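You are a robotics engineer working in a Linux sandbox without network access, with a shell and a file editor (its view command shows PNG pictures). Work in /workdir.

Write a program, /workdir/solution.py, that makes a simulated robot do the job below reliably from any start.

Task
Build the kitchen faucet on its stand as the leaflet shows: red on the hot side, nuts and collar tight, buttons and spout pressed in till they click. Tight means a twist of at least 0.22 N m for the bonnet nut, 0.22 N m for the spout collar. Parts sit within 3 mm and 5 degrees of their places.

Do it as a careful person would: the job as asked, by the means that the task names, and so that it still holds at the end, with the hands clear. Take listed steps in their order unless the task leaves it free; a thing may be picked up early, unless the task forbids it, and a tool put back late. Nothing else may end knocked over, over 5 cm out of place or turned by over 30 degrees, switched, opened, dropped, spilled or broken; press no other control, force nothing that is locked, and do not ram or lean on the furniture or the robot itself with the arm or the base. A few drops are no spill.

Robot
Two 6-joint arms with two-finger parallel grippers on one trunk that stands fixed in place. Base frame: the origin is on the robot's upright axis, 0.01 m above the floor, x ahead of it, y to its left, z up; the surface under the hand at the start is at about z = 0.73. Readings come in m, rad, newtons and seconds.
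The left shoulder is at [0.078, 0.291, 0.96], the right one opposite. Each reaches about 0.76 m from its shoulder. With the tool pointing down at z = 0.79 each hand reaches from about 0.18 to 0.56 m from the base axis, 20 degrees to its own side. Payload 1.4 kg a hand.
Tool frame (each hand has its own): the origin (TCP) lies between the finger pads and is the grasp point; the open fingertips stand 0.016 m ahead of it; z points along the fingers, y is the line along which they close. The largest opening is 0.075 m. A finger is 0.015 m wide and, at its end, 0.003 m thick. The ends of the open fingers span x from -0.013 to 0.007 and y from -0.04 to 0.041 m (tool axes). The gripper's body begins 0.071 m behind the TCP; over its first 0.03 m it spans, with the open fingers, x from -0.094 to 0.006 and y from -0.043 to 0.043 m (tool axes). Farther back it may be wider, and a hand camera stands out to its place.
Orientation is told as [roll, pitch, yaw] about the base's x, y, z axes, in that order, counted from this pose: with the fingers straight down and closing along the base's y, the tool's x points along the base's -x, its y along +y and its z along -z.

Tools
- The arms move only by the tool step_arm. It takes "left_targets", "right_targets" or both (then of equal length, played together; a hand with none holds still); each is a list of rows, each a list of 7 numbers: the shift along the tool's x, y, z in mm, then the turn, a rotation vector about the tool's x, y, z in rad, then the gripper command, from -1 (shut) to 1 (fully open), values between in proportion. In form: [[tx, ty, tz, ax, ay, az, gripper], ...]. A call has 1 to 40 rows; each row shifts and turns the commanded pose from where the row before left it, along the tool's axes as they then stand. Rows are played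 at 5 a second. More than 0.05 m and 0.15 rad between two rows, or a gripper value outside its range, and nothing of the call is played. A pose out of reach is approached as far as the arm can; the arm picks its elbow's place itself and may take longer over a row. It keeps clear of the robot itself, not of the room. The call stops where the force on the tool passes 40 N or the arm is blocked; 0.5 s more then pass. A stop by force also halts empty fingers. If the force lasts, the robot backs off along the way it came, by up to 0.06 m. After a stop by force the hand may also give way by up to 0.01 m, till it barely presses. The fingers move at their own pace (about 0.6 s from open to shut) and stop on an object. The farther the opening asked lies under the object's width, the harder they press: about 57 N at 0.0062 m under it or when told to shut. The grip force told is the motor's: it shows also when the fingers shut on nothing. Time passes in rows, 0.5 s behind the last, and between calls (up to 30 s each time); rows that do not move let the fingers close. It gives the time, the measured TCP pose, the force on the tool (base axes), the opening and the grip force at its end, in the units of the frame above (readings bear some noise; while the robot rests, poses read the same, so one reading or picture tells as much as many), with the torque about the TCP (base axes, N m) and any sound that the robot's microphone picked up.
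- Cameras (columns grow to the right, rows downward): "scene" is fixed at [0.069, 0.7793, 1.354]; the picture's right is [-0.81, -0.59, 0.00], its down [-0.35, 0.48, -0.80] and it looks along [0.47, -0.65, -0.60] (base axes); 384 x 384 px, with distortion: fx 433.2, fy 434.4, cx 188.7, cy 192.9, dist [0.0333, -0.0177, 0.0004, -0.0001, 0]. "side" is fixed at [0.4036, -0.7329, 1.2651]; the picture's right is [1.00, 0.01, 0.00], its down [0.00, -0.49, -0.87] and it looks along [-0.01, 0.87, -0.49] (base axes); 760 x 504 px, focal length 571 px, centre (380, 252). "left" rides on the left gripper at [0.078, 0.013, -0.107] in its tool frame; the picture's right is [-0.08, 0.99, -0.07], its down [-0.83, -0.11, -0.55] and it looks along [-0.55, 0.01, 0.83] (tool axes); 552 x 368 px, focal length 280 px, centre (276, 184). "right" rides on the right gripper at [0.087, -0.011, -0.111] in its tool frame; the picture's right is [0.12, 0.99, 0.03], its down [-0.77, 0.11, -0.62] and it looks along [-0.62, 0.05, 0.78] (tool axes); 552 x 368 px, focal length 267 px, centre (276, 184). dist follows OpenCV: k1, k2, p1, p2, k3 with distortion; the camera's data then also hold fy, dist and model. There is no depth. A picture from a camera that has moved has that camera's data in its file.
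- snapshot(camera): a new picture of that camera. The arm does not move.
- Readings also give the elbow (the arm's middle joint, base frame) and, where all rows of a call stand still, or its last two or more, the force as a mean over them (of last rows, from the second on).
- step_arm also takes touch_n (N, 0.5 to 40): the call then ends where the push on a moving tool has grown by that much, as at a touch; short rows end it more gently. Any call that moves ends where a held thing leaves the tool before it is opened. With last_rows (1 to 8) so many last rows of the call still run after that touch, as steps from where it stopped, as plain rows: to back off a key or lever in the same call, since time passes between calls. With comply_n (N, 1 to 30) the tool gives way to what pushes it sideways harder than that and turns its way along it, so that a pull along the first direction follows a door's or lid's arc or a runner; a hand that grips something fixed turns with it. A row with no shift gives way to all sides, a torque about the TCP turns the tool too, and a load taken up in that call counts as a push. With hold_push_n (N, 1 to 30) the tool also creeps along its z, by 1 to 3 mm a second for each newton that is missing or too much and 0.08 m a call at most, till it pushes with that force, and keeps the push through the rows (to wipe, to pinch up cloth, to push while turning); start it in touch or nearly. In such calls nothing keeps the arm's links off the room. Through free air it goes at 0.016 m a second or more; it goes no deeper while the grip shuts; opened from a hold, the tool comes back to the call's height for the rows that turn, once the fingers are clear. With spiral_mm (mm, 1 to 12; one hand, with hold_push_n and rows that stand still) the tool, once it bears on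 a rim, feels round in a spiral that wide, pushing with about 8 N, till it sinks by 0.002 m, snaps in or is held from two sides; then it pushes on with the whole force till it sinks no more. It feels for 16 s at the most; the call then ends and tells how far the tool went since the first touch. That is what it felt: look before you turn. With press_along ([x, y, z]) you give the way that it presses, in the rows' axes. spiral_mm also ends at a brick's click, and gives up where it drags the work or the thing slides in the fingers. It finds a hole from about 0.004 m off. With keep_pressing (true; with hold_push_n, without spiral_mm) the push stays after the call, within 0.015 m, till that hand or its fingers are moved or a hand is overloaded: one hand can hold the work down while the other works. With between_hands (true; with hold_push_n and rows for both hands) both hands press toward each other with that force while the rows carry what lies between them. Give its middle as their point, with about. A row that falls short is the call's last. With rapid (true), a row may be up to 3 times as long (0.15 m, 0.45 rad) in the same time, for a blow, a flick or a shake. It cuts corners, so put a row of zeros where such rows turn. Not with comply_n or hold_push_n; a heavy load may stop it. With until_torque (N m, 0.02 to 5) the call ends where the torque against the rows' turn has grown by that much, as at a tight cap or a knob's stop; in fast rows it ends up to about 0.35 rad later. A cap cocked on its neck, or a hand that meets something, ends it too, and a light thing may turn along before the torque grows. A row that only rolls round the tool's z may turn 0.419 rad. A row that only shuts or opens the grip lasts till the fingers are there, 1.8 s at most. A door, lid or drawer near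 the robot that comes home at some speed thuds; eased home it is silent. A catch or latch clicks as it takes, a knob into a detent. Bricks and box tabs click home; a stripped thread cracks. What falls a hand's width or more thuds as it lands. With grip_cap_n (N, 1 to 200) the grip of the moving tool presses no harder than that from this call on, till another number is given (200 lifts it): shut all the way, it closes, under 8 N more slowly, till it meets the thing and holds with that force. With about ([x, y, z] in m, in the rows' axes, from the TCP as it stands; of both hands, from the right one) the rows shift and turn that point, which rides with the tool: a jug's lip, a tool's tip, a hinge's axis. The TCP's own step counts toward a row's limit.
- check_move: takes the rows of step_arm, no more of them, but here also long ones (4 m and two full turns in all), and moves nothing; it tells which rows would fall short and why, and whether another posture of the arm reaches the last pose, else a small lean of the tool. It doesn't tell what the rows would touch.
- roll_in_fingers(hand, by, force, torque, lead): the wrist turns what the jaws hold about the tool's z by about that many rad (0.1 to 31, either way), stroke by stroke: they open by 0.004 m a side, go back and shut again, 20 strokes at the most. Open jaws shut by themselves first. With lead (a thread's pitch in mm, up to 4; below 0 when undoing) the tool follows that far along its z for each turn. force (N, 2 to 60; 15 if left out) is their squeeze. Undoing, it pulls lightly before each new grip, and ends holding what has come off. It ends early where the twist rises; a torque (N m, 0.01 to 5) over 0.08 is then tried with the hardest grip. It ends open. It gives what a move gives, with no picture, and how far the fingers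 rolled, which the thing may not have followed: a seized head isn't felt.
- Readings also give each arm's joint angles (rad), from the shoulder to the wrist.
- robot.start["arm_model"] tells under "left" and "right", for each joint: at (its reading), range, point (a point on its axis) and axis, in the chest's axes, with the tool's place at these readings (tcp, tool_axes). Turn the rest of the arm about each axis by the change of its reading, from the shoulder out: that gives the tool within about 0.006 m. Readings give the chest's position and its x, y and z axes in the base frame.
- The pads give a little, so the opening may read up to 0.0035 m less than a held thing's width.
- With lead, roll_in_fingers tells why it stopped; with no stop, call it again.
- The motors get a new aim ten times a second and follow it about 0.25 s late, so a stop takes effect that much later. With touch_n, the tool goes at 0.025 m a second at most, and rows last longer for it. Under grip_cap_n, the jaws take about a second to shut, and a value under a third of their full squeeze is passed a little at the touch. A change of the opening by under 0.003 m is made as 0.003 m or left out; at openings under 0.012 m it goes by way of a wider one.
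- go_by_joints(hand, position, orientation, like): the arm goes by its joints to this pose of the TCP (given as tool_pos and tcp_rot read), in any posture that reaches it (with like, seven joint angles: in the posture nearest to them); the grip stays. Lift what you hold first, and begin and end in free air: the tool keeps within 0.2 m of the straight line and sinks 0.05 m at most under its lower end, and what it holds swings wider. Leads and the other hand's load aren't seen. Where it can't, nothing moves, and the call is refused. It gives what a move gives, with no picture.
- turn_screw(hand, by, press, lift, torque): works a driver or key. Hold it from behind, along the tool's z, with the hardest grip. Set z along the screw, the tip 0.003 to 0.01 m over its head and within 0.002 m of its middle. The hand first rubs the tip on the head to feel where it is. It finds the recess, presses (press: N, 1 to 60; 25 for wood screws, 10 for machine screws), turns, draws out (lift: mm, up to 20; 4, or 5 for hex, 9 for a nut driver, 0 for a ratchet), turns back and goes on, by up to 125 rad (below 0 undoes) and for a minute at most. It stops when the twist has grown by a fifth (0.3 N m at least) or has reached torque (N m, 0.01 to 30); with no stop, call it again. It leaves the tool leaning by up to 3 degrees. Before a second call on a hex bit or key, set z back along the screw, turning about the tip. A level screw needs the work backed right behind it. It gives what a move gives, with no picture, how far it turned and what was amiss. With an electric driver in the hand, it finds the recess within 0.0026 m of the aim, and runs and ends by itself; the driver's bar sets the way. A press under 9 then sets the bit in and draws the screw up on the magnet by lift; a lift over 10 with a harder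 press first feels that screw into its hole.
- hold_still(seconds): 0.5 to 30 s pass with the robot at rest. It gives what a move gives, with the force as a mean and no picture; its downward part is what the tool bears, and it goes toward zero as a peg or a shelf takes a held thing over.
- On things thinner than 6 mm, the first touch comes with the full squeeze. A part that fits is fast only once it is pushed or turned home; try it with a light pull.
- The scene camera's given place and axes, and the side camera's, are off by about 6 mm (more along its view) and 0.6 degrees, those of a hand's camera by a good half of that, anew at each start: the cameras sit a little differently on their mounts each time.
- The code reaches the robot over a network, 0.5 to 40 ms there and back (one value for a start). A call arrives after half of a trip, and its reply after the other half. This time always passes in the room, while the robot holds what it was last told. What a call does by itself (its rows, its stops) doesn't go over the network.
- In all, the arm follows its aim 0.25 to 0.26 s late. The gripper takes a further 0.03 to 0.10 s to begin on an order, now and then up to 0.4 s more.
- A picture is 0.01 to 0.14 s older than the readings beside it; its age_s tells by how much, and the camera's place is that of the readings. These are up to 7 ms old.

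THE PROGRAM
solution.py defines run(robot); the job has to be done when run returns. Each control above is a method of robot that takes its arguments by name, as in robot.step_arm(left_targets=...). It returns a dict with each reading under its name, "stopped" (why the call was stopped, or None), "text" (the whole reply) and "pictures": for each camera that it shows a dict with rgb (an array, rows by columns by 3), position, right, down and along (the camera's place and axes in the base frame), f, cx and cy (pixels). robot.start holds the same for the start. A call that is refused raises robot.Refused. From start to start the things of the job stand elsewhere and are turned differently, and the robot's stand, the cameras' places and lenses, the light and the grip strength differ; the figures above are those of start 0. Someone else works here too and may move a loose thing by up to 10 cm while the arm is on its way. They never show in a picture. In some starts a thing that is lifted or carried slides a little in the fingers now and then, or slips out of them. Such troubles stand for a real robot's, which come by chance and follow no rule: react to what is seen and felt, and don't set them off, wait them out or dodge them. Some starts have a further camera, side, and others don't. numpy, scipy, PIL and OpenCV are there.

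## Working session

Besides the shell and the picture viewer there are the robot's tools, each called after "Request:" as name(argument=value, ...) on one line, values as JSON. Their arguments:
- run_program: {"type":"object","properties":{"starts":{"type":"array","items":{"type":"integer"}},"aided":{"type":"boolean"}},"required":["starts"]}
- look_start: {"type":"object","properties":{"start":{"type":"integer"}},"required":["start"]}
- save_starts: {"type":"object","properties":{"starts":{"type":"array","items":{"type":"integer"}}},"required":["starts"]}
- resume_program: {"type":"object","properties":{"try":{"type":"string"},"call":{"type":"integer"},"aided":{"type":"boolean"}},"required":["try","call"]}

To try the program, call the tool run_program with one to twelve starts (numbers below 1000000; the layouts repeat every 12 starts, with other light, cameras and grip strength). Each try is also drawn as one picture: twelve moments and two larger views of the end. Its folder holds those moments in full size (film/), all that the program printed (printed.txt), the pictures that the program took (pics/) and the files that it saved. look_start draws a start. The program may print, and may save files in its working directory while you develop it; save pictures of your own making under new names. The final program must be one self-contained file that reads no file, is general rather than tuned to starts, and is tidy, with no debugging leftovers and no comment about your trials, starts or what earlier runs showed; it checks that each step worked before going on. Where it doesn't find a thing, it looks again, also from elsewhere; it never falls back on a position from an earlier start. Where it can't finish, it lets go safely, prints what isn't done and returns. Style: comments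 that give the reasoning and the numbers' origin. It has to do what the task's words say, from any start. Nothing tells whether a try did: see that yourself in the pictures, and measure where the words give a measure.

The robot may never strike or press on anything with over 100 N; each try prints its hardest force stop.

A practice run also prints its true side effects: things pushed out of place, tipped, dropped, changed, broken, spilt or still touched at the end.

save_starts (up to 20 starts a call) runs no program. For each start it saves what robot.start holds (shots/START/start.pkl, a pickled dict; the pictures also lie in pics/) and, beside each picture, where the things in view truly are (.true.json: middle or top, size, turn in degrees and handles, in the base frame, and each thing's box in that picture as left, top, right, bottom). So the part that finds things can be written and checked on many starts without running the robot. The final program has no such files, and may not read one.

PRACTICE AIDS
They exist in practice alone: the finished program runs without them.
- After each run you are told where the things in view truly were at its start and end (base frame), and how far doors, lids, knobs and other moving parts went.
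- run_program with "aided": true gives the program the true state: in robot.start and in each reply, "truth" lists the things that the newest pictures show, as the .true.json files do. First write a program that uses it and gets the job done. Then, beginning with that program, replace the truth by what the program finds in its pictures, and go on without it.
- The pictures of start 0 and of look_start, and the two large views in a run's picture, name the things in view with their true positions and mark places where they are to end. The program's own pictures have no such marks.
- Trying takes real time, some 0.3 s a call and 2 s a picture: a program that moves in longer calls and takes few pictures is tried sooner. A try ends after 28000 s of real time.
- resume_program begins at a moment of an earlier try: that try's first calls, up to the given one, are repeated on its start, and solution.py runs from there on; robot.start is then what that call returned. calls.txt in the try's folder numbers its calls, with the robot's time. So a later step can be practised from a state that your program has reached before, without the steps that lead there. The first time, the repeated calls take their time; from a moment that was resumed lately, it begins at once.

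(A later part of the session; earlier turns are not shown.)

```bash
cd /workdir && wc -l src/*.py dev/*.py && cat src/00_head.py src/10_kin.py src/20_arm.py
```

```text
    24 src/00_head.py
   129 src/10_kin.py
   198 src/20_arm.py
   146 src/30_shapes.py
    61 src/35_parts.py
    95 src/40_view.py
   188 src/50_fit.py
   116 src/55_calib.py
   307 src/60_find.py
   118 src/70_plan.py
   162 src/75_move.py
   149 src/80_hand.py
   255 src/85_fitting.py
    27 src/90_job.py
    50 dev/m1.py
    19 dev/m2.py
    13 dev/m3.py
    17 dev/m4.py
    22 dev/m5.py
     3 dev/m6.py
    62 dev/rec.py
  2161 total
"""Builds the kitchen faucet on its stand."""
from contextlib import suppress
from copy import copy
from functools import cache, cached_property
from itertools import combinations, product
from operator import itemgetter

import cv2
import numpy as np
from scipy import ndimage, sparse
from scipy.sparse.csgraph import connected_components
from scipy.spatial import ConvexHull
from scipy.spatial.distance import cdist
from scipy.spatial.transform import Rotation

MM = 0.001
FIRST = itemgetter(0)
UP = np.array([0.0, 0.0, 1.0])


class Trouble(Exception):
    """A step did not work; the text says what was seen or felt."""


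# ---------------------------------------------------------------------------------------------
# Poses (4 x 4 matrices, singly or stacked) and the arm's kinematics
# ---------------------------------------------------------------------------------------------

def pose(shift=(0, 0, 0), turn=(0, 0, 0)):
    T = np.eye(4)
    T[:3, :3] = cv2.Rodrigues(np.array(turn, float))[0]
    T[:3, 3] = shift
    return T


def spin(axis, angle):
    """Turns about the x (0), y (1) or z (2) axis, one for each angle."""
    angle = np.asarray(angle, float)
    T = np.zeros(angle.shape + (4, 4))
    a, b = (axis + 1) % 3, (axis + 2) % 3
    T[..., axis, axis] = T[..., 3, 3] = 1
    T[..., a, a] = T[..., b, b] = np.cos(angle)
    T[..., b, a] = np.sin(angle)
    T[..., a, b] = -np.sin(angle)
    return T


def inv(T):
    return np.linalg.inv(T)


def apply(T, points):
    return np.asarray(points) @ T[:3, :3].T + T[:3, 3]


def norm(v):
    return np.linalg.norm(v, axis=-1)


def unit(v):
    return v / np.maximum(norm(v), 1e-12)[..., None]


def wrap(angle, period=2 * np.pi):
    return (angle + period / 2) % period - period / 2


def rotvec(R):
    return Rotation.from_matrix(R).as_rotvec()


def yaw_of(T):
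    return np.arctan2(T[1, 0] - T[0, 1], T[0, 0] + T[1, 1])


def lean_of(T):
    return np.arccos(np.clip(T[2, 2], -1, 1))


def gap(A, B):
    """Shift and turn, in the outer frame's axes, that bring pose A to pose B."""
    return np.r_[B[:3, 3] - A[:3, 3], rotvec(B[:3, :3] @ A[:3, :3].T)]


def moved(T, step):
    """The inverse of gap: pose T shifted, and turned about its own origin."""
    out = pose(T[:3, 3] + step[:3], step[3:] if len(step) > 3 else (0, 0, 0))
    out[:3, :3] = out[:3, :3] @ T[:3, :3]
    return out


# The chain below is robot.start["arm_model"] brought to the posture with the upper arm upright,
# the forearm ahead and the fingers down. Angles are counted from there, alike for both arms.
FINGERS_DOWN = np.diag([-1.0, 1.0, -1.0, 1.0])
JOINT_AXES = (2, 1, 1, 1, 0, 2)
LINKS = np.array([[20, 0, 0], [0, 0, 264], [245, 0, 60], [0, 0, -74], [0, 0, 0],
                  [-44, 0, -166.3]]) * MM
JOINTS = [0, 1, 3, 4, 5, 6]  # the third of the seven readings is a blank
JOINT_ZERO = np.array([0, 0, 1, 1, 1, 0]) * np.pi / 2
JOINT_SIGN = {"left": np.array([-1, 1, 1, 1, 1, 1]), "right": np.array([1, 1, 1, 1, -1, -1])}


def chain(base, q):
    """The frames of the six joints, then that of the tool."""
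    T, frames = base, []
    for i in range(6):
        T = T @ spin(JOINT_AXES[i], q[..., i])
        frames.append(T)
        T = T @ pose(LINKS[i])
    return frames + [T @ FINGERS_DOWN]


def forward(base, q):
    return chain(base, q)[-1]


def jacobian(base, q, point=None):
    """Shift of a point on the hand (the TCP if left out) and turn, per turn of each joint."""
    frames = chain(base, q)
    point = frames[-1][:3, 3] if point is None else point
    axes = np.array([F[:3, a] for F, a in zip(frames, JOINT_AXES)])
    levers = point - np.array([F[:3, 3] for F in frames[:6]])
    return np.vstack([np.cross(axes, levers).T, axes.T])


def bend_of(q):
    """How far the elbow is from straight."""
    return q[..., 2] + np.arctan2(LINKS[2, 0], LINKS[2, 2])


def inverse(base, T):
    """Joint angles (elbow up) for tool poses; NaN where the arm is too short.

    The last two axes meet in a point that lies in the arm's upright plane, which gives a
    closed form."""
    T = inv(base) @ T
    M = (T @ FINGERS_DOWN)[..., :3, :3]
    wrist = T[..., :3, 3] - M @ LINKS[5]
    q1 = np.arctan2(wrist[..., 1], wrist[..., 0])
    N = spin(2, -q1)[..., :3, :3] @ M
    pitch = np.arctan2(N[..., 0, 2], N[..., 2, 2])
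    q5 = -np.arcsin(np.clip(N[..., 1, 2], -1, 1))
    q6 = np.arctan2(N[..., 1, 0], N[..., 1, 1])
    out = np.hypot(wrist[..., 0], wrist[..., 1]) - LINKS[0, 0] - LINKS[3, 2] * np.sin(pitch)
    up = wrist[..., 2] - LINKS[3, 2] * np.cos(pitch)
    upper, fore = norm(LINKS[1]), norm(LINKS[2])
    with np.errstate(invalid="ignore"):
        bend = np.arccos((out ** 2 + up ** 2 - upper ** 2 - fore ** 2) / (2 * upper * fore))
    q2 = np.arctan2(out, up) - np.arctan2(fore * np.sin(bend), upper + fore * np.cos(bend))
    q3 = bend - np.arctan2(LINKS[2, 0], LINKS[2, 2])
    return np.stack([q1, q2, q3, pitch - q2 - q3, q5, q6], axis=-1)


# ---------------------------------------------------------------------------------------------
# One soft arm
# ---------------------------------------------------------------------------------------------

# Measured on this kind of arm, joint by joint from the shoulder out.
FRICTION = np.array([7, 20, 16, 13, 13, 13]) * 1e-3  # rad by which a joint trails its aim
BREAKAWAY = FRICTION * [1.5, 1.8, 1.3, 1.5, 1.5, 1.5]  # rad of lead that starts it in one row
SCATTER = np.array([1.7, 2.5, 5, 2.2, 1.5, 2]) * 1e-3  # rad by which a nudge misses
STIFFNESS = np.array([80, 80, 80, 10, 10, 10.0])     # N m per rad between aim and motor
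WINDUP = np.array([0.06, 0.06, 0.06, 0.12, 0.16, 0.16])  # gear twist per rad of that lag
BACKLASH = np.array([2.3, 0, 0, 0, 0, 0]) * 1e-3     # play that gravity does not take up
WRIST_SAG = 0.010     # rad by which the wrist gives when the hand is held out level
SHOULDER_SAG = 0.012  # rad per metre that the wrist stands out from the shoulder
FOOT_LEAN = np.array([0, -0.015])  # rad by which an arm's foot mostly leans back
OPENING = 0.075


def sag(q):
    pitch = q[1] + q[2] + q[3]
    out = LINKS[1, 2] * np.sin(q[1]) + LINKS[2, 0] * np.cos(q[1] + q[2])
    return np.array([0, SHOULDER_SAG * out, 0, -WRIST_SAG * np.sin(pitch),
                     -0.7 * WRIST_SAG * np.sin(q[4]) * np.cos(pitch), 0])


class Arm:
    """Keeps the motors' aim, the readings and the calibration of one arm.

    The aim is worked out joint by joint, so that friction can be allowed for and a push is
    a pure force; step_arm gets the tool poses that belong to those joint angles."""

    def __init__(self, robot, side):
        self.robot, self.side = robot, side
        model = robot.start["arm_model"][side]
        self.foot = np.array(robot.start["chest position"]) + [*model["point"][0][:2], 0]
        ends = (np.array(model["range"])[JOINTS].T - JOINT_ZERO) * JOINT_SIGN[side]
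        self.low, self.high = ends.min(axis=0), ends.max(axis=0)
        self.errors = np.zeros(11)  # six joints' offsets, the foot's lean (2) and shift (3)
        self.mount = None           # the camera's pose in the tool frame
        self.load = self.hold = None  # the thing in the fingers, and its pose in the tool frame
        self.grip, self.load_width, self.clicks = 1.0, 0.0, 0
        self.kicks, self.trim = np.array([-BREAKAWAY, BREAKAWAY]), np.zeros(6)
        self.parking = np.array([0.9 if side == "left" else -0.9, 0, 0, -0.15, 0, 0])
        self.read(robot.start)
        self.aim, self.aim_known = self.motors.copy(), False

    def read(self, reply):
        """Takes in a reply's readings."""
        self.reply = reply
        side = self.side
        self.motors = (np.array(reply[side + "_joint angles"])[JOINTS] - JOINT_ZERO) \
            * JOINT_SIGN[side]
        self.told = pose(reply[side + "_tool_pos"],
                         Rotation.from_euler("xyz", reply[side + "_tcp_rot"]).as_rotvec()) \
            @ FINGERS_DOWN
        self.width = reply[side + "_width"]
        self.force = np.array(reply[side + "_wrist_force"])

    @property
    def offset(self):
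        """True joint angles minus their readings."""
        return self.errors[:6]

    @property
    def base(self):
        return pose(self.foot + self.errors[8:], [*self.errors[6:8] + FOOT_LEAN, 0])

    @property
    def q(self):
        """Best estimate of the true joint angles."""
        lag = self.aim - self.motors
        return (self.motors + self.offset + sag(self.motors) - WINDUP * lag
                - BACKLASH * np.clip(lag / (0.7 * FRICTION), -1, 1))

    @property
    def tool(self):
        return forward(self.base, self.q)

    @property
    def holds(self):
        """Whether the load is still in the fingers."""
        return bool(self.load) and abs(self.width - self.load_width) < 3 * MM

    def motors_for(self, q):
        return q - self.offset - sag(q)

    def slack(self, q):
        """How far (rad) true joint angles stay from the joints' ends and a straight elbow."""
        m = q - self.offset
        least = np.minimum(np.minimum(m - self.low, self.high - m).min(axis=-1), bend_of(q) - 0.3)
        return np.nan_to_num(least, nan=-1.0)

    def play(self, aims, **options):
        """Sends motor aims, one a row; more rows where a step would be too long for one."""
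        aims = self.spaced(np.clip(aims, self.low + 0.004, self.high - 0.004))
        for first in range(0, len(aims), 40):
            T = forward(self.base, np.array([self.aim, *aims[first:first + 40]]))
            steps = inv(T[:-1]) @ T[1:]
            rows = np.c_[steps[:, :3, 3] / MM, rotvec(steps[:, :3, :3]), [self.grip] * len(steps)]
            reply = self.robot.step_arm(**{self.side + "_targets": rows.tolist()}, **options)
            self.read(reply)
            self.aim = aims[first + len(rows) - 1]
            self.clicks += "click" in reply["text"]
            if reply["stopped"] or "out of reach" in reply["text"]:
                self.aim, self.aim_known = self.motors.copy(), False  # the command is dropped
                raise Trouble(reply["stopped"] or f"the {self.side} arm fell short")

    def fix_aim(self):
        """Rows go on from the robot's own command, which the coarse readings give only to a
        millimetre. go_by_joints sets it outright; the arm must be in free air."""
        T = forward(pose(self.foot), self.aim) @ FINGERS_DOWN
        like = np.insert(self.aim * JOINT_SIGN[self.side] + JOINT_ZERO, 2, 0)
        with suppress(self.robot.Refused):
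            self.read(self.robot.go_by_joints(
                hand=self.side, position=T[:3, 3].tolist(), like=like.tolist(),
                orientation=Rotation.from_matrix(T[:3, :3]).as_euler("xyz").tolist()))
            self.aim_known = True

    def spaced(self, aims):
        out = [self.aim]
        for aim in aims:
            count = 1
            while self.rows(np.linspace(out[-1], aim, count + 1)).max() > 1:
                count += 1
            out += list(np.linspace(out[-1], aim, count + 1)[1:])
        return out[1:]

    def rows(self, path):
        """The length of each step in rows, which may have 0.05 m and 0.15 rad."""
        T = forward(self.base, path)
        steps = inv(T[:-1]) @ T[1:]
        return np.max([norm(steps[:, :3, 3]) / 0.048, norm(rotvec(steps[:, :3, :3])) / 0.145,
                       np.abs(np.diff(path, axis=0)).max(axis=1) / 0.2], axis=0)

    def effort(self, q, force, point=None):
        """By how much the aims must lead for the hand to give a force (and torque) at a point."""
        return jacobian(self.base, q, point)[:len(force)].T @ force / STIFFNESS

    def rest(self, motors):
        """The aim that leaves the joints in the middle of their friction."""
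        if not self.load:
            return motors + self.trim
        q, (weight, middle) = motors + self.offset, WEIGHTS[self.load.kind]
        point = apply(forward(self.base, q) @ self.hold, np.array(middle) * MM)
        return motors + self.trim + self.effort(q, UP * weight * self.load.size ** 3, point)

    def follow(self, *legs, pace=1.0, lead=0.0, **options):
        """Runs through legs of true joint angles, easing in and out of each, since the arm
        overshoots at a sudden stop. Each aim leads by its joint's friction, and by lead."""
        path = [self.motors]
        for leg in legs:
            leg = np.array([path[-1]] + [self.motors_for(q) for q in leg])
            length = np.r_[0, np.cumsum(self.rows(leg))]
            t = np.linspace(0, 1, int(1.6 * length[-1] / pace) + 5)[1:]
            at = length[-1] * t ** 2 * (6 - 8 * t + 3 * t ** 2)
            path += list(np.column_stack([np.interp(at, length, joint) for joint in leg.T]))
        way, aims = np.zeros(6), []
        for before, motors in zip(path, path[1:]):
            way = np.clip(way + (motors - before) / 0.002, -1, 1)
            aims.append(self.rest(motors) + FRICTION * way + lead)
        self.kicks = (self.kicks + [-BREAKAWAY, BREAKAWAY]) / 2  # they hold for one posture
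        self.play(aims + aims[-1:] * 2 + [self.rest(path[-1]) + lead], **options)

    def line(self, goal):
        """True joint angles along the straight way from here to a tool pose."""
        here = self.tool
        way = gap(here, goal)
        path = inverse(self.base, np.array([moved(here, way * t) for t in np.arange(1, 9) / 8]))
        if self.slack(path).min() < min(self.slack(self.q), 0) - 0.02:
            raise Trouble(f"the {self.side} arm does not reach that far")
        return path

    def nudge(self, change):
        """Moves joints by a few mrad. A steady aim would stick and then jump; short pulses
        past the breakaway let a joint creep up to its goal. What it then lacks or has too
        much corrects the next pulses."""
        goal, used = self.motors + change, np.array([change < 0, change > 0])
        rest = self.rest(goal) + self.kicks.mean(axis=0)
        pulse = np.where(change, self.rest(goal) + (self.kicks * used).sum(axis=0), rest)
        self.play([pulse, rest] * 3)
        lack = goal - self.motors
        stuck = lack * change > 0.9 * change ** 2
        self.kicks += used * np.clip(0.6 * lack + 0.0015 * stuck * np.sign(change), -0.004, 0.004)
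        # Near a straight elbow the robot's own joint aims part from these; a joint that runs
        # off unasked shows by how much.
        self.trim += np.where((change == 0) & (np.abs(lack) > 0.008), lack.clip(-0.02, 0.02), 0)

    def relax(self):
        self.play([self.rest(self.motors)])

    def set_grip(self, width, wait=True, **options):
        self.grip = float(np.clip(2 * width / OPENING - 1, -1, 1))
        if wait:
            self.play([self.aim], **options)

    def look(self):
        picture = self.robot.snapshot(camera=self.side)["pictures"][self.side]
        return View(picture, self)
```

```bash
cd /workdir && cat src/30_shapes.py src/35_parts.py src/40_view.py src/50_fit.py
```

```text
# ---------------------------------------------------------------------------------------------
# Shapes: convex solids (for sight lines and clearance) and edges (for fitting to pictures)
# ---------------------------------------------------------------------------------------------

class Solid:
    """The convex hull of some points, kept as planes, with upright holes (x, y, radius)."""

    def __init__(self, points, holes=()):
        self.points, self.holes = np.array(points, float), list(holes)
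        planes = ConvexHull(self.points).equations
        planes = planes[np.unique(planes.round(5), axis=0, return_index=True)[1]]
        self.normals, self.offsets = planes[:, :3].T, planes[:, 3]
        self.middle = self.points.mean(axis=0)
        self.radius = norm(self.points - self.middle).max()

    def distance(self, points):
        """Never more than the true distance; below zero inside."""
        return (points @ self.normals + self.offsets).max(axis=-1)

    def hides(self, points, eye, swell):
        """Which sight lines from the points to the eye cross the solid, grown by swell."""
        at_point = points @ self.normals + (self.offsets - swell)
        at_eye = eye @ self.normals + (self.offsets - swell)
        with np.errstate(divide="ignore", invalid="ignore"):
            crossing = at_point / (at_point - at_eye)
        enters = np.where(at_point > at_eye, crossing, 0).max(axis=1)
        leaves = np.where(at_point < at_eye, crossing, 1).min(axis=1)
        ends = np.clip([enters, leaves], 0, 1)
        hidden = ends[0] < ends[1]
        for *middle, radius in self.holes:
            off = norm((points + ends[..., None] * (eye - points))[..., :2] - middle)
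            hidden &= off.max(axis=0) > radius - swell
        return hidden

    def placed(self, T):
        return Solid(apply(T, self.points),
                     [(*apply(T, [x, y, 0])[:2], radius) for x, y, radius in self.holes])


def skin_of(corners, spacing):
    """Points all over the hull of some corners."""
    shares = np.array([(a, b, 24 - a - b) for a in range(25) for b in range(25 - a)]) / 24
    points = np.r_[corners, (shares @ corners[ConvexHull(corners).simplices]).reshape(-1, 3)]
    return points[np.unique((points / spacing).round(), axis=0, return_index=True)[1]]


class Shape:
    """A thing's build, given in mm in its own frame (z up from its underside).

    An edge sample is a point, the edge's direction there and a signed radius: with a radius
    it stands for the outline of a round side, which depends on where one looks from."""

    def __init__(self):
        self.solids, self.edges = [], np.zeros((0, 7))
        self.groups = []

    @cached_property
    def radius(self):
        return max(norm(solid.points).max() for solid in self.solids)

    @cached_property
    def skin(self):
        return np.vstack([skin_of(solid.points, 8 * MM) for solid in self.solids])

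    def joined(self, other, T):
        """This shape with another one fixed to it at a pose."""
        both = Shape()
        both.solids = self.solids + [solid.placed(T) for solid in other.solids]
        both.edges = np.r_[self.edges, np.c_[apply(T, other.edges[:, :3]),
                                             other.edges[:, 3:6] @ T[:3, :3].T, other.edges[:, 6]]]
        return both

    def add_edges(self, points, directions, radius=0.0):
        rows = np.zeros((len(points), 7))
        rows[:, :3], rows[:, 3:6], rows[:, 6] = points * MM, directions, radius * MM
        self.edges = np.vstack([self.edges, rows])
        self.groups.append(len(rows))
        return self

    def circle(self, r, z, x=0.0, y=0.0, arc=(0, 2 * np.pi)):
        count = int(r * (arc[1] - arc[0]) / 1.2) + 1
        a = arc[0] + (np.arange(count) + 0.5) / count * (arc[1] - arc[0])
        c, s = np.cos(a), np.sin(a)
        return self.add_edges(np.c_[x + r * c, y + r * s, z + 0 * a], np.c_[-s, c, 0 * a])

    def line(self, a, b, radius=0.0, spacing=1.2):
        a, b = np.array(a, float), np.array(b, float)
        count = max(int(norm(b - a) / spacing), 3)
        points = np.linspace(a, b, count + 1)[1:-1]
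        for r in {radius, -radius}:
            self.add_edges(points, unit(b - a), r)
        return self

    def lines(self, corners, **options):
        for a, b in zip(corners, corners[1:]):
            self.line(a, b, **options)
        return self

    def rectangle(self, x0, x1, y0, y1, z, **options):
        return self.lines([(x0, y0, z), (x1, y0, z), (x1, y1, z), (x0, y1, z), (x0, y0, z)],
                          **options)

    def box(self, x0, x1, y0, y1, z0, z1):
        self.solids.append(Solid([np.array([x, y, z]) * MM for x in (x0, x1)
                                  for y in (y0, y1) for z in (z0, z1)]))
        return self

    def turned(self, profile, x=0.0, y=0.0):
        """A solid of revolution from (radius, height) pairs."""
        a = np.arange(20) * np.pi / 10
        self.solids.append(Solid(np.vstack(
            [np.c_[x + r * np.cos(a), y + r * np.sin(a), z + 0 * a] for r, z in profile]) * MM))
        return self

    def hole(self, r, *heights, y=0.0):
        """A hole through the last solid, with its edges at some heights."""
        self.solids[-1].holes.append((0, y * MM, r * MM))
        for z in heights:
            self.circle(r, z, y=y)
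        return self

    def drum(self, r, z0, z1, x=0.0, y=0.0):
        """An upright cylinder with its outline and its top and bottom edges."""
        self.turned([(r, z0), (r, z1)], x, y).line((x, y, z0), (x, y, z1), r)
        return self.circle(r, z1, x, y).circle(r, z0, x, y)


def hand_solids(width):
    """Corner points of the fingers' convex pieces and of the gripper's body (tool frame)."""
    half = width / 2 / MM - 0.5
    solids = [[(x, side * (half + y), z) for x, thick, z in piece for y in (0, thick)]
              for piece in FINGER_PIECES for side in (-1, 1)]
    solids.append([(x, y, z) for x in (-94, 6.6) for y in (-43, 43) for z in (-70, -101)])
    solids.append([(x, half + y, z) for x in (-94, 6.6) for y in (-36, 24) for z in (-61, -71)])
    return [np.array(points) * MM for points in solids]


# A finger from its tip back, as (tool x, thickness, tool z) in mm, from the hands' own pictures.
FINGER_PIECES = [
    [(6.6, 3, 16), (-3.5, 3, 16), (-17, 5, 1), (6.6, 7.5, -12), (-28, 7.5, -12)],
    [(6.6, 7.5, -12), (-28, 7.5, -12), (6.6, 19, -40), (-52, 19, -40)],
    [(6.6, 19, -40), (-52, 19, -40), (6.6, 25, -52), (-94, 25, -54), (6.6, 25, -63),
     (-94, 25, -70)],
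]


PITCH = 101.6  # mm between the valve bodies
SLAB, RIM = 42.0, 72.0  # mm from the table to the stand's top and to the bodies' rims


def make_shapes():
    """The kit at its largest size, measured in hand-camera pictures from all sides."""
    stand = Shape().box(-60, 60, -155, 155, 0, SLAB).rectangle(-60, 60, -155, 155, SLAB, spacing=3)
    plate = Shape().box(-29, 29, -131, 131, 0, 12)
    for y in (-PITCH, 0, PITCH):
        stand.drum(14.7, SLAB, RIM, y=y).hole(11.4 if y else 10, RIM, y=y)
        plate.hole(15.35, 12, 0, y=y)
    for s in (-1, 1):
        plate.line((29 * s, -120 * s, 12), (29 * s, 120 * s, 12), spacing=3)
        plate.line((19 * s, 131 * s, 12), (-19 * s, 131 * s, 12))
    cartridge = Shape().drum(10, 0, 24).drum(7.2, 24, 40).drum(2.7, 53, 60.5)
    cartridge.box(-4.2, 4.2, -4.2, 4.2, 40, 52).box(-14.3, 14.3, -2.5, 2.5, 19, 24)
    cartridge.rectangle(-4.2, 4.2, -4.2, 4.2, 52)
    for s, z in product((-1, 1), (19, 24)):
        cartridge.lines([(10 * s, -2.5 * s, z), (14.3 * s, -2.5 * s, z), (14.3 * s, 2.5 * s, z),
                         (10 * s, 2.5 * s, z)], spacing=0.8)
    for x, y in product((-4.2, 4.2), repeat=2):
        cartridge.line((x, y, 40), (x, y, 52))
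    nut = Shape().drum(19.1, 0, 18).circle(7.7, 18)
    collar = Shape().drum(21.4, 0, 19.3).turned([(21.4, 19.3), (17.8, 26)])
    collar.circle(17.8, 26).circle(10.2, 26)
    bell = Shape().turned([(25.7, 0), (24.2, 29), (20.8, 33)])
    bell.circle(25.7, 0).circle(24.2, 29).circle(20.8, 33).circle(8.1, 33)
    bell.line((0, 0, 0), (0, 0, 14), 25.3).line((0, 0, 14), (0, 0, 28), 24.6)
    lever = Shape().drum(19, 0, 9).turned([(19, 9), (16.9, 15.7)]).circle(16.9, 15.7)
    lever.rectangle(-4.55, 4.55, -4.55, 4.55, 15.7).box(15, 69, -6, 6, 5, 12.5)
    lever.lines([(20, -5, 13.3), (68, -5, 13.3), (68, 5, 13.3), (20, 5, 13.3)])
    lever.line((20, 0, 9), (67, 0, 9), 7.2)
    button = Shape().drum(10.9, 0, 9).turned([(10.9, 9), (8, 11)])
    spout = Shape().drum(14, 27, 30).drum(11, 90, 105, x=-110).turned([(9.7, 0), (9.7, 113)])
    a = np.linspace(0, np.pi, 13)
    spout.lines(np.r_[[(0, 0, 35)], np.c_[55 * np.cos(a) - 55, 0 * a, 113 + 55 * np.sin(a)]],
                radius=9.7)
    ring = np.c_[np.cos(2 * a), np.sin(2 * a)] * 10
    for ends in zip(a[::2], a[2::2]):
        spout.solids.append(Solid(np.array([((55 + out) * np.cos(b) - 55, y, 113 + (55 + out)
                                             * np.sin(b)) for b in ends for out, y in ring]) * MM))
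    block = Shape().box(-30, 30, -30, 30, 0, 26).rectangle(-30, 30, -30, 30, 26)
    strip = Shape().box(-25, 25, -57, 57, 0, 9).rectangle(-25, 25, -57, 57, 9, spacing=2)
    strip.circle(10.7, 9, y=-30).circle(10.7, 9, y=30)
    fingers = Shape()
    for s in (-1, 1):
        fingers.lines([(x, s * y, z) for x, y, z in [
            (-42, 38.4, -29.5), (-16.5, 37.1, 0.8), (-3.5, 36.9, 14), (6.6, 37, 13.8),
            (6.6, 39.5, 14.1), (6.6, 44.3, -12.4), (6.6, 60.1, -50.5)]], spacing=0.8)
    return dict(stand=stand, plate=plate, cartridge=cartridge, nut=nut, collar=collar, bell=bell,
                lever=lever, button=button, spout=spout, block=block, strip=strip, fingers=fingers)


SHAPES = make_shapes()


# Each part's weight (N) and where it acts (mm).
WEIGHTS = {"plate": (1.5, (0, 0, 6)), "cartridge": (0.3, (0, 0, 20)), "nut": (0.3, (0, 0, 9)),
           "collar": (0.4, (0, 0, 12)), "bell": (0.4, (0, 0, 18)), "lever": (0.5, (12, 0, 8)),
           "button": (0.0, (0, 0, 5)), "spout": (2.0, (-35, 0, 105))}

# ---------------------------------------------------------------------------------------------
# Pictures
# ---------------------------------------------------------------------------------------------

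class View:
    """A hand camera's picture with the camera's pose (columns: right, down, along)."""

    def __init__(self, picture, arm):
        self.rgb = np.ascontiguousarray(picture["rgb"])
        self.f = picture["f"]
        self.centre = np.array([picture["cx"], picture["cy"]]) - 0.5  # in pixel indices
        if arm.mount is None:
            axes = np.column_stack([picture["right"], picture["down"], picture["along"]])
            arm.mount = inv(arm.told) @ pose(picture["position"], rotvec(axes))
        self.arm, self.readings, self.width = arm, arm.q - arm.offset, arm.width
        self.errors = np.zeros(6)  # of these very readings, as far as they are known
        self.place_camera()

    def place_camera(self):
        self.q = self.readings + self.arm.offset + self.errors
        self.pose = forward(self.arm.base, self.q) @ self.arm.mount

    @property
    def eye(self):
        return self.pose[:3, 3]

    @property
    def tool(self):
        return self.pose @ inv(self.arm.mount)

    def project(self, points):
        local = (points - self.eye) @ self.pose[:3, :3]
        return local[..., :2] / np.maximum(local[..., 2:], 0.01) * self.f + self.centre

    def rays(self, pixels):
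        """Sight lines in the camera's own axes."""
        return unit(np.c_[(pixels - self.centre) / self.f, np.ones(len(pixels))])

    def uncovered(self, solids):
        """1 where none of the solids, given by their corners, is in the picture."""
        bare = np.ones(self.rgb.shape[:2], np.uint8)
        for corners in solids:
            if ((corners - self.eye) @ self.pose[:3, 2]).min() > 0.01:
                outline = self.project(corners).round().astype(np.int32)
                cv2.fillConvexPoly(bare, cv2.convexHull(outline), 0)
        return bare

    @cached_property
    def free(self):
        """1 where the picture is not covered by the hand itself."""
        free = self.uncovered([apply(self.tool, corners) for corners in hand_solids(self.width)])
        return cv2.erode(free, np.ones((5, 5), np.uint8), borderValue=0)

    def shows(self, points):
        column, row = self.project(points).round().astype(int).T
        rows, columns = self.free.shape
        return self.free[row.clip(0, rows - 1), column.clip(0, columns - 1)] > 0

    @cached_property
    def marks(self):
        """SIFT features: their sight lines, their looks and roughly where they meet the table."""
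        keys, looks = cv2.SIFT_create(1200, contrastThreshold=0.008).detectAndCompute(
            cv2.cvtColor(self.rgb, cv2.COLOR_RGB2GRAY), self.free)
        if len(keys) < 20:
            return None
        rays = self.rays(np.array([k.pt for k in keys]) - 0.25)  # SIFT reports 1/4 px too much
        down = rays @ self.pose[:3, :3].T
        spots = self.eye + down * ((TABLE - self.eye[2]) / np.minimum(down[:, 2:], -0.15))
        return rays, np.sqrt(looks / looks.sum(axis=1, keepdims=True)), spots[:, :2]

    @cached_property
    def tones(self):
        """Log colours, whose differences are alike in light and shade."""
        return cv2.GaussianBlur(np.log(self.rgb.astype(np.float32) + 60), (0, 0), 0.6)

    def weighted(self, known):
        """The tones with a fourth channel: how well each pixel shows the table. What lies on
        the outline of a known thing is most likely that thing."""
        rows, columns = np.indices(self.free.shape)
        steep = -self.rays(np.c_[columns.ravel(), rows.ravel()]) @ self.pose[2, :3]
        bare = self.uncovered([apply(thing.pose, solid.points * thing.size)
                               for thing in known for solid in thing.shape.solids])
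        weight = np.maximum(steep - 0.3, 0).reshape(rows.shape) ** 2 * self.free * (0.1 + bare)
        return np.dstack([self.tones, weight.astype(np.float32)])

    @cached_property
    def gradients(self):
        return [cv2.Scharr(self.tones, -1, dx, 1 - dx, scale=1 / 32) for dx in (1, 0)]

    def slopes(self, pixels):
        pixels = pixels.astype(np.float32)
        return np.concatenate([cv2.remap(g, pixels, None, cv2.INTER_CUBIC)
                               for g in self.gradients], axis=-1)


# ---------------------------------------------------------------------------------------------
# Fitting a shape's edges to pictures
# ---------------------------------------------------------------------------------------------

class Thing:
    """A shape at a pose and size."""

    def __init__(self, kind, at, size, colour=None):
        self.kind, self.pose, self.size, self.colour = kind, at, size, colour
        self.shape, self.name = SHAPES[kind], (kind, colour)

    def __str__(self):
        return f"{self.colour} {self.kind}" if self.colour else self.kind

    @property
    def place(self):
        return self.pose[:3, 3]

    def at(self, T):
        twin = copy(self)
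        twin.pose = T
        return twin

    def carrying(self, other):
        """A thing made of this one and another, as they stand."""
        both, T = self.at(self.pose), inv(self.pose) @ other.pose
        both.shape = self.shape.joined(other.shape, pose(T[:3, 3] / self.size, rotvec(T[:3, :3])))
        return both

    def local(self, points):
        return (points - self.place) @ self.pose[:3, :3] / self.size

    def point(self, x, y, z):
        return apply(self.pose, np.array([x, y, z]) * MM * self.size)

    def distance(self, points, far=0.03):
        """Clearance of each point from the thing, up to far."""
        points, least = self.local(points), np.full(points.shape[:-1], far / self.size)
        for solid in self.shape.solids:
            near = norm(points - solid.middle) < solid.radius + least
            least[near] = np.minimum(least[near], solid.distance(points[near]))
        return least * self.size

    def hides(self, points, eye, swell):
        points, eye = self.local(points), self.local(eye)
        hidden, lines = np.zeros(len(points), bool), unit(points - eye)
        for solid in self.shape.solids:
            to = solid.middle - eye
            near = ~hidden & (to @ to - (lines @ to) ** 2 < (solid.radius + 2 * abs(swell)) ** 2)
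            if near.any():
                hidden[near] = solid.hides(points[near], eye, swell)
        return hidden


class Sighting:
    """Those edges of a thing that a view can see, past the hand and the other things."""

    def __init__(self, thing, view, others=()):
        self.thing, self.view = thing, view
        edges, eye = thing.shape.edges, thing.local(view.eye)
        self.index = np.arange(len(edges))[::max(1, int(norm(eye) / 0.17))]
        edges = edges[self.index]
        along, radius = edges[:, 3:6], edges[:, 6:]
        toward = eye - edges[:, :3]
        toward -= along * (toward * along).sum(axis=1, keepdims=True)
        share = np.minimum(np.abs(radius) / (norm(toward)[:, None] + 1e-9), 1)
        toward = unit(toward)
        points = edges[:, :3] + np.abs(radius) * share * toward \
            + radius * np.sqrt(1 - share ** 2) * np.cross(along, toward)
        world = apply(thing.pose, points * thing.size)
        seen = (share[:, 0] < 0.6) & view.shows(world)
        for other in (thing, *[o for o in others if o is not thing]):
            if seen.any():
                swell = (-0.3 if other is thing else 0.8) * MM
                seen[seen] = ~other.hides(world[seen], view.eye, swell)
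        self.points, self.along, self.most = points[seen], along[seen], len(seen)
        self.index = self.index[seen]

    def __len__(self):
        return len(self.points)

    def outline(self):
        """The samples in the room and in the picture, with the edges' normals there."""
        world = apply(self.thing.pose, self.points * self.thing.size)
        pixels = self.view.project(world)
        ahead = self.view.project(world + self.along @ self.thing.pose[:3, :3].T * 1e-4)
        return world, pixels, unit(ahead - pixels) @ [[0, 1], [-1, 0]]

    def profiles(self, pixels, normals, steps):
        """Across each edge: the slope that way, and how well the picture's edge lines up."""
        slope = self.view.slopes(pixels[:, None] + normals[:, None] * steps[:, None])
        nx, ny = normals.T[..., None, None]
        across = norm(slope[..., :3] * nx + slope[..., 3:] * ny)
        return across, (across / (norm(slope) + 1e-9)) ** 6

    def peaks(self, pixels, normals, reach):
        """For each sample, the offset (px) of the likeliest edge across it, and its merit."""
        steps = np.arange(-int(3 * reach) - 2, int(3 * reach) + 3) * PROFILE_STEP
        across, lined_up = self.profiles(pixels, normals, steps)
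        before, here, after = across[:, :-2], across[:, 1:-1], across[:, 2:]
        offset = steps[1:-1] + PROFILE_STEP / 2 * (before - after) \
            / np.minimum(before - 2 * here + after, -1e-9)
        merit = np.where((here >= before) & (here > after), here / (here + EDGE_CONTRAST)
                         * lined_up[:, 1:-1] / (1 + (offset / reach) ** 2), 0)
        best = np.arange(len(pixels)), merit.argmax(axis=1)
        return np.where(merit[best] > 0, offset[best], 0), merit[best]

    def merit(self, reach=1.0):
        """Near 0 on bare wood, 0.5 and more where the edges are there."""
        return self.peaks(*self.outline()[1:], reach)[1] if len(self) else np.zeros(0)

    def pulls(self, world, pixels, normals):
        """How far (px) each edge moves with the thing's shift, turn and growth."""
        view, lever = self.view, world - self.thing.place
        depth = (world - view.eye) @ view.pose[:3, 2]
        pull = np.c_[normals * view.f, -(normals * (pixels - view.centre)).sum(axis=1)]
        pull = pull @ view.pose[:3, :3].T / depth[:, None]
        return np.c_[pull, np.cross(lever, pull), (lever * pull).sum(axis=1)]

    def equations(self, reach):
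        """Normal equations for the thing's shift, turn and growth."""
        if not len(self):
            return np.zeros((7, 7)), np.zeros(7)
        outline = self.outline()
        offset, merit = self.peaks(*outline[1:], reach)
        J, weight = self.pulls(*outline), (merit / (0.7 * reach)) ** 2
        return J.T @ (J * weight[:, None]), J.T @ (offset * weight)


EDGE_CONTRAST = 0.02  # slope of log brightness per pixel at which an edge counts half
PROFILE_STEP = 0.6    # px


def spread(sideways, height, lean, yaw):
    """The covariance of a pose that may well be off by so many mm and degrees."""
    return np.diag(np.r_[np.array([sideways, sideways, height]) * MM,
                         np.radians([lean, lean, yaw])] ** 2)


def search(sightings, covariance):
    """The step, from a grid over all likely ones, that lays most edges on slopes."""
    sightings = [(s, s.outline()) for s in sightings if len(s) > 5]
    if not sightings:
        return np.zeros(6)
    root = np.linalg.cholesky(covariance)
    J = np.vstack([s.pulls(*outline)[:, :6] for s, outline in sightings]) @ root
    sizes, ways = np.linalg.svd(J / np.sqrt(len(J)), full_matrices=False)[1:]
    mesh = 0.6  # px by which the edges move from one trial to the next
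    while np.prod(2 * np.floor(2.6 * sizes / mesh) + 1) > 4000:
        mesh *= 1.1
    trials = np.array(list(product(*[np.arange(-n, n + 1) * mesh / max(size, 1e-9) for size in sizes
                                     for n in [int(2.6 * size / mesh)]]))) @ ways
    trials = trials[norm(trials) < 3]
    at = (trials @ J.T / PROFILE_STEP).round().astype(int)
    far = np.abs(at).max() + 2
    across, lined_up = np.concatenate(
        [s.profiles(*outline[1:], np.arange(-far, far + 1) * PROFILE_STEP)
         for s, outline in sightings], axis=1)
    merit = ndimage.gaussian_filter1d(across / (across + 2 * EDGE_CONTRAST) * lined_up, mesh)
    score = merit[np.arange(len(J)), at + far].mean(axis=1) * (1 - 0.012 * norm(trials) ** 2)
    return root @ trials[score.argmax()]


def merit_of(sightings, reach=1.0):
    return np.concatenate([s.merit(reach) for s in sightings] + [np.zeros(5)]).mean()


def fit(thing, views, covariance, others=()):
    """Moves a thing onto its edges in the views; returns the merit of the fit."""
    expected, prior = thing.pose, inv(covariance)
    thing.pose = moved(expected, search([Sighting(thing, v, others) for v in views], covariance))
    sightings = [Sighting(thing, view, others) for view in views]
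    for reach in (2, 1.5, 1, 1, 0.8):
        H, g = prior.copy(), prior @ gap(thing.pose, expected)
        for sighting in sightings:
            dH, dg = sighting.equations(reach)
            H, g = H + dH[:6, :6], g + dg[:6]
        thing.pose = moved(thing.pose, np.linalg.solve(H, g))
    return merit_of(sightings)


def carried(lever):
    """Takes a shift and turn at one point to those at a point that far from it."""
    K = np.eye(6)
    K[:3, 3:] = -np.cross(np.eye(3), lever)
    return K
```

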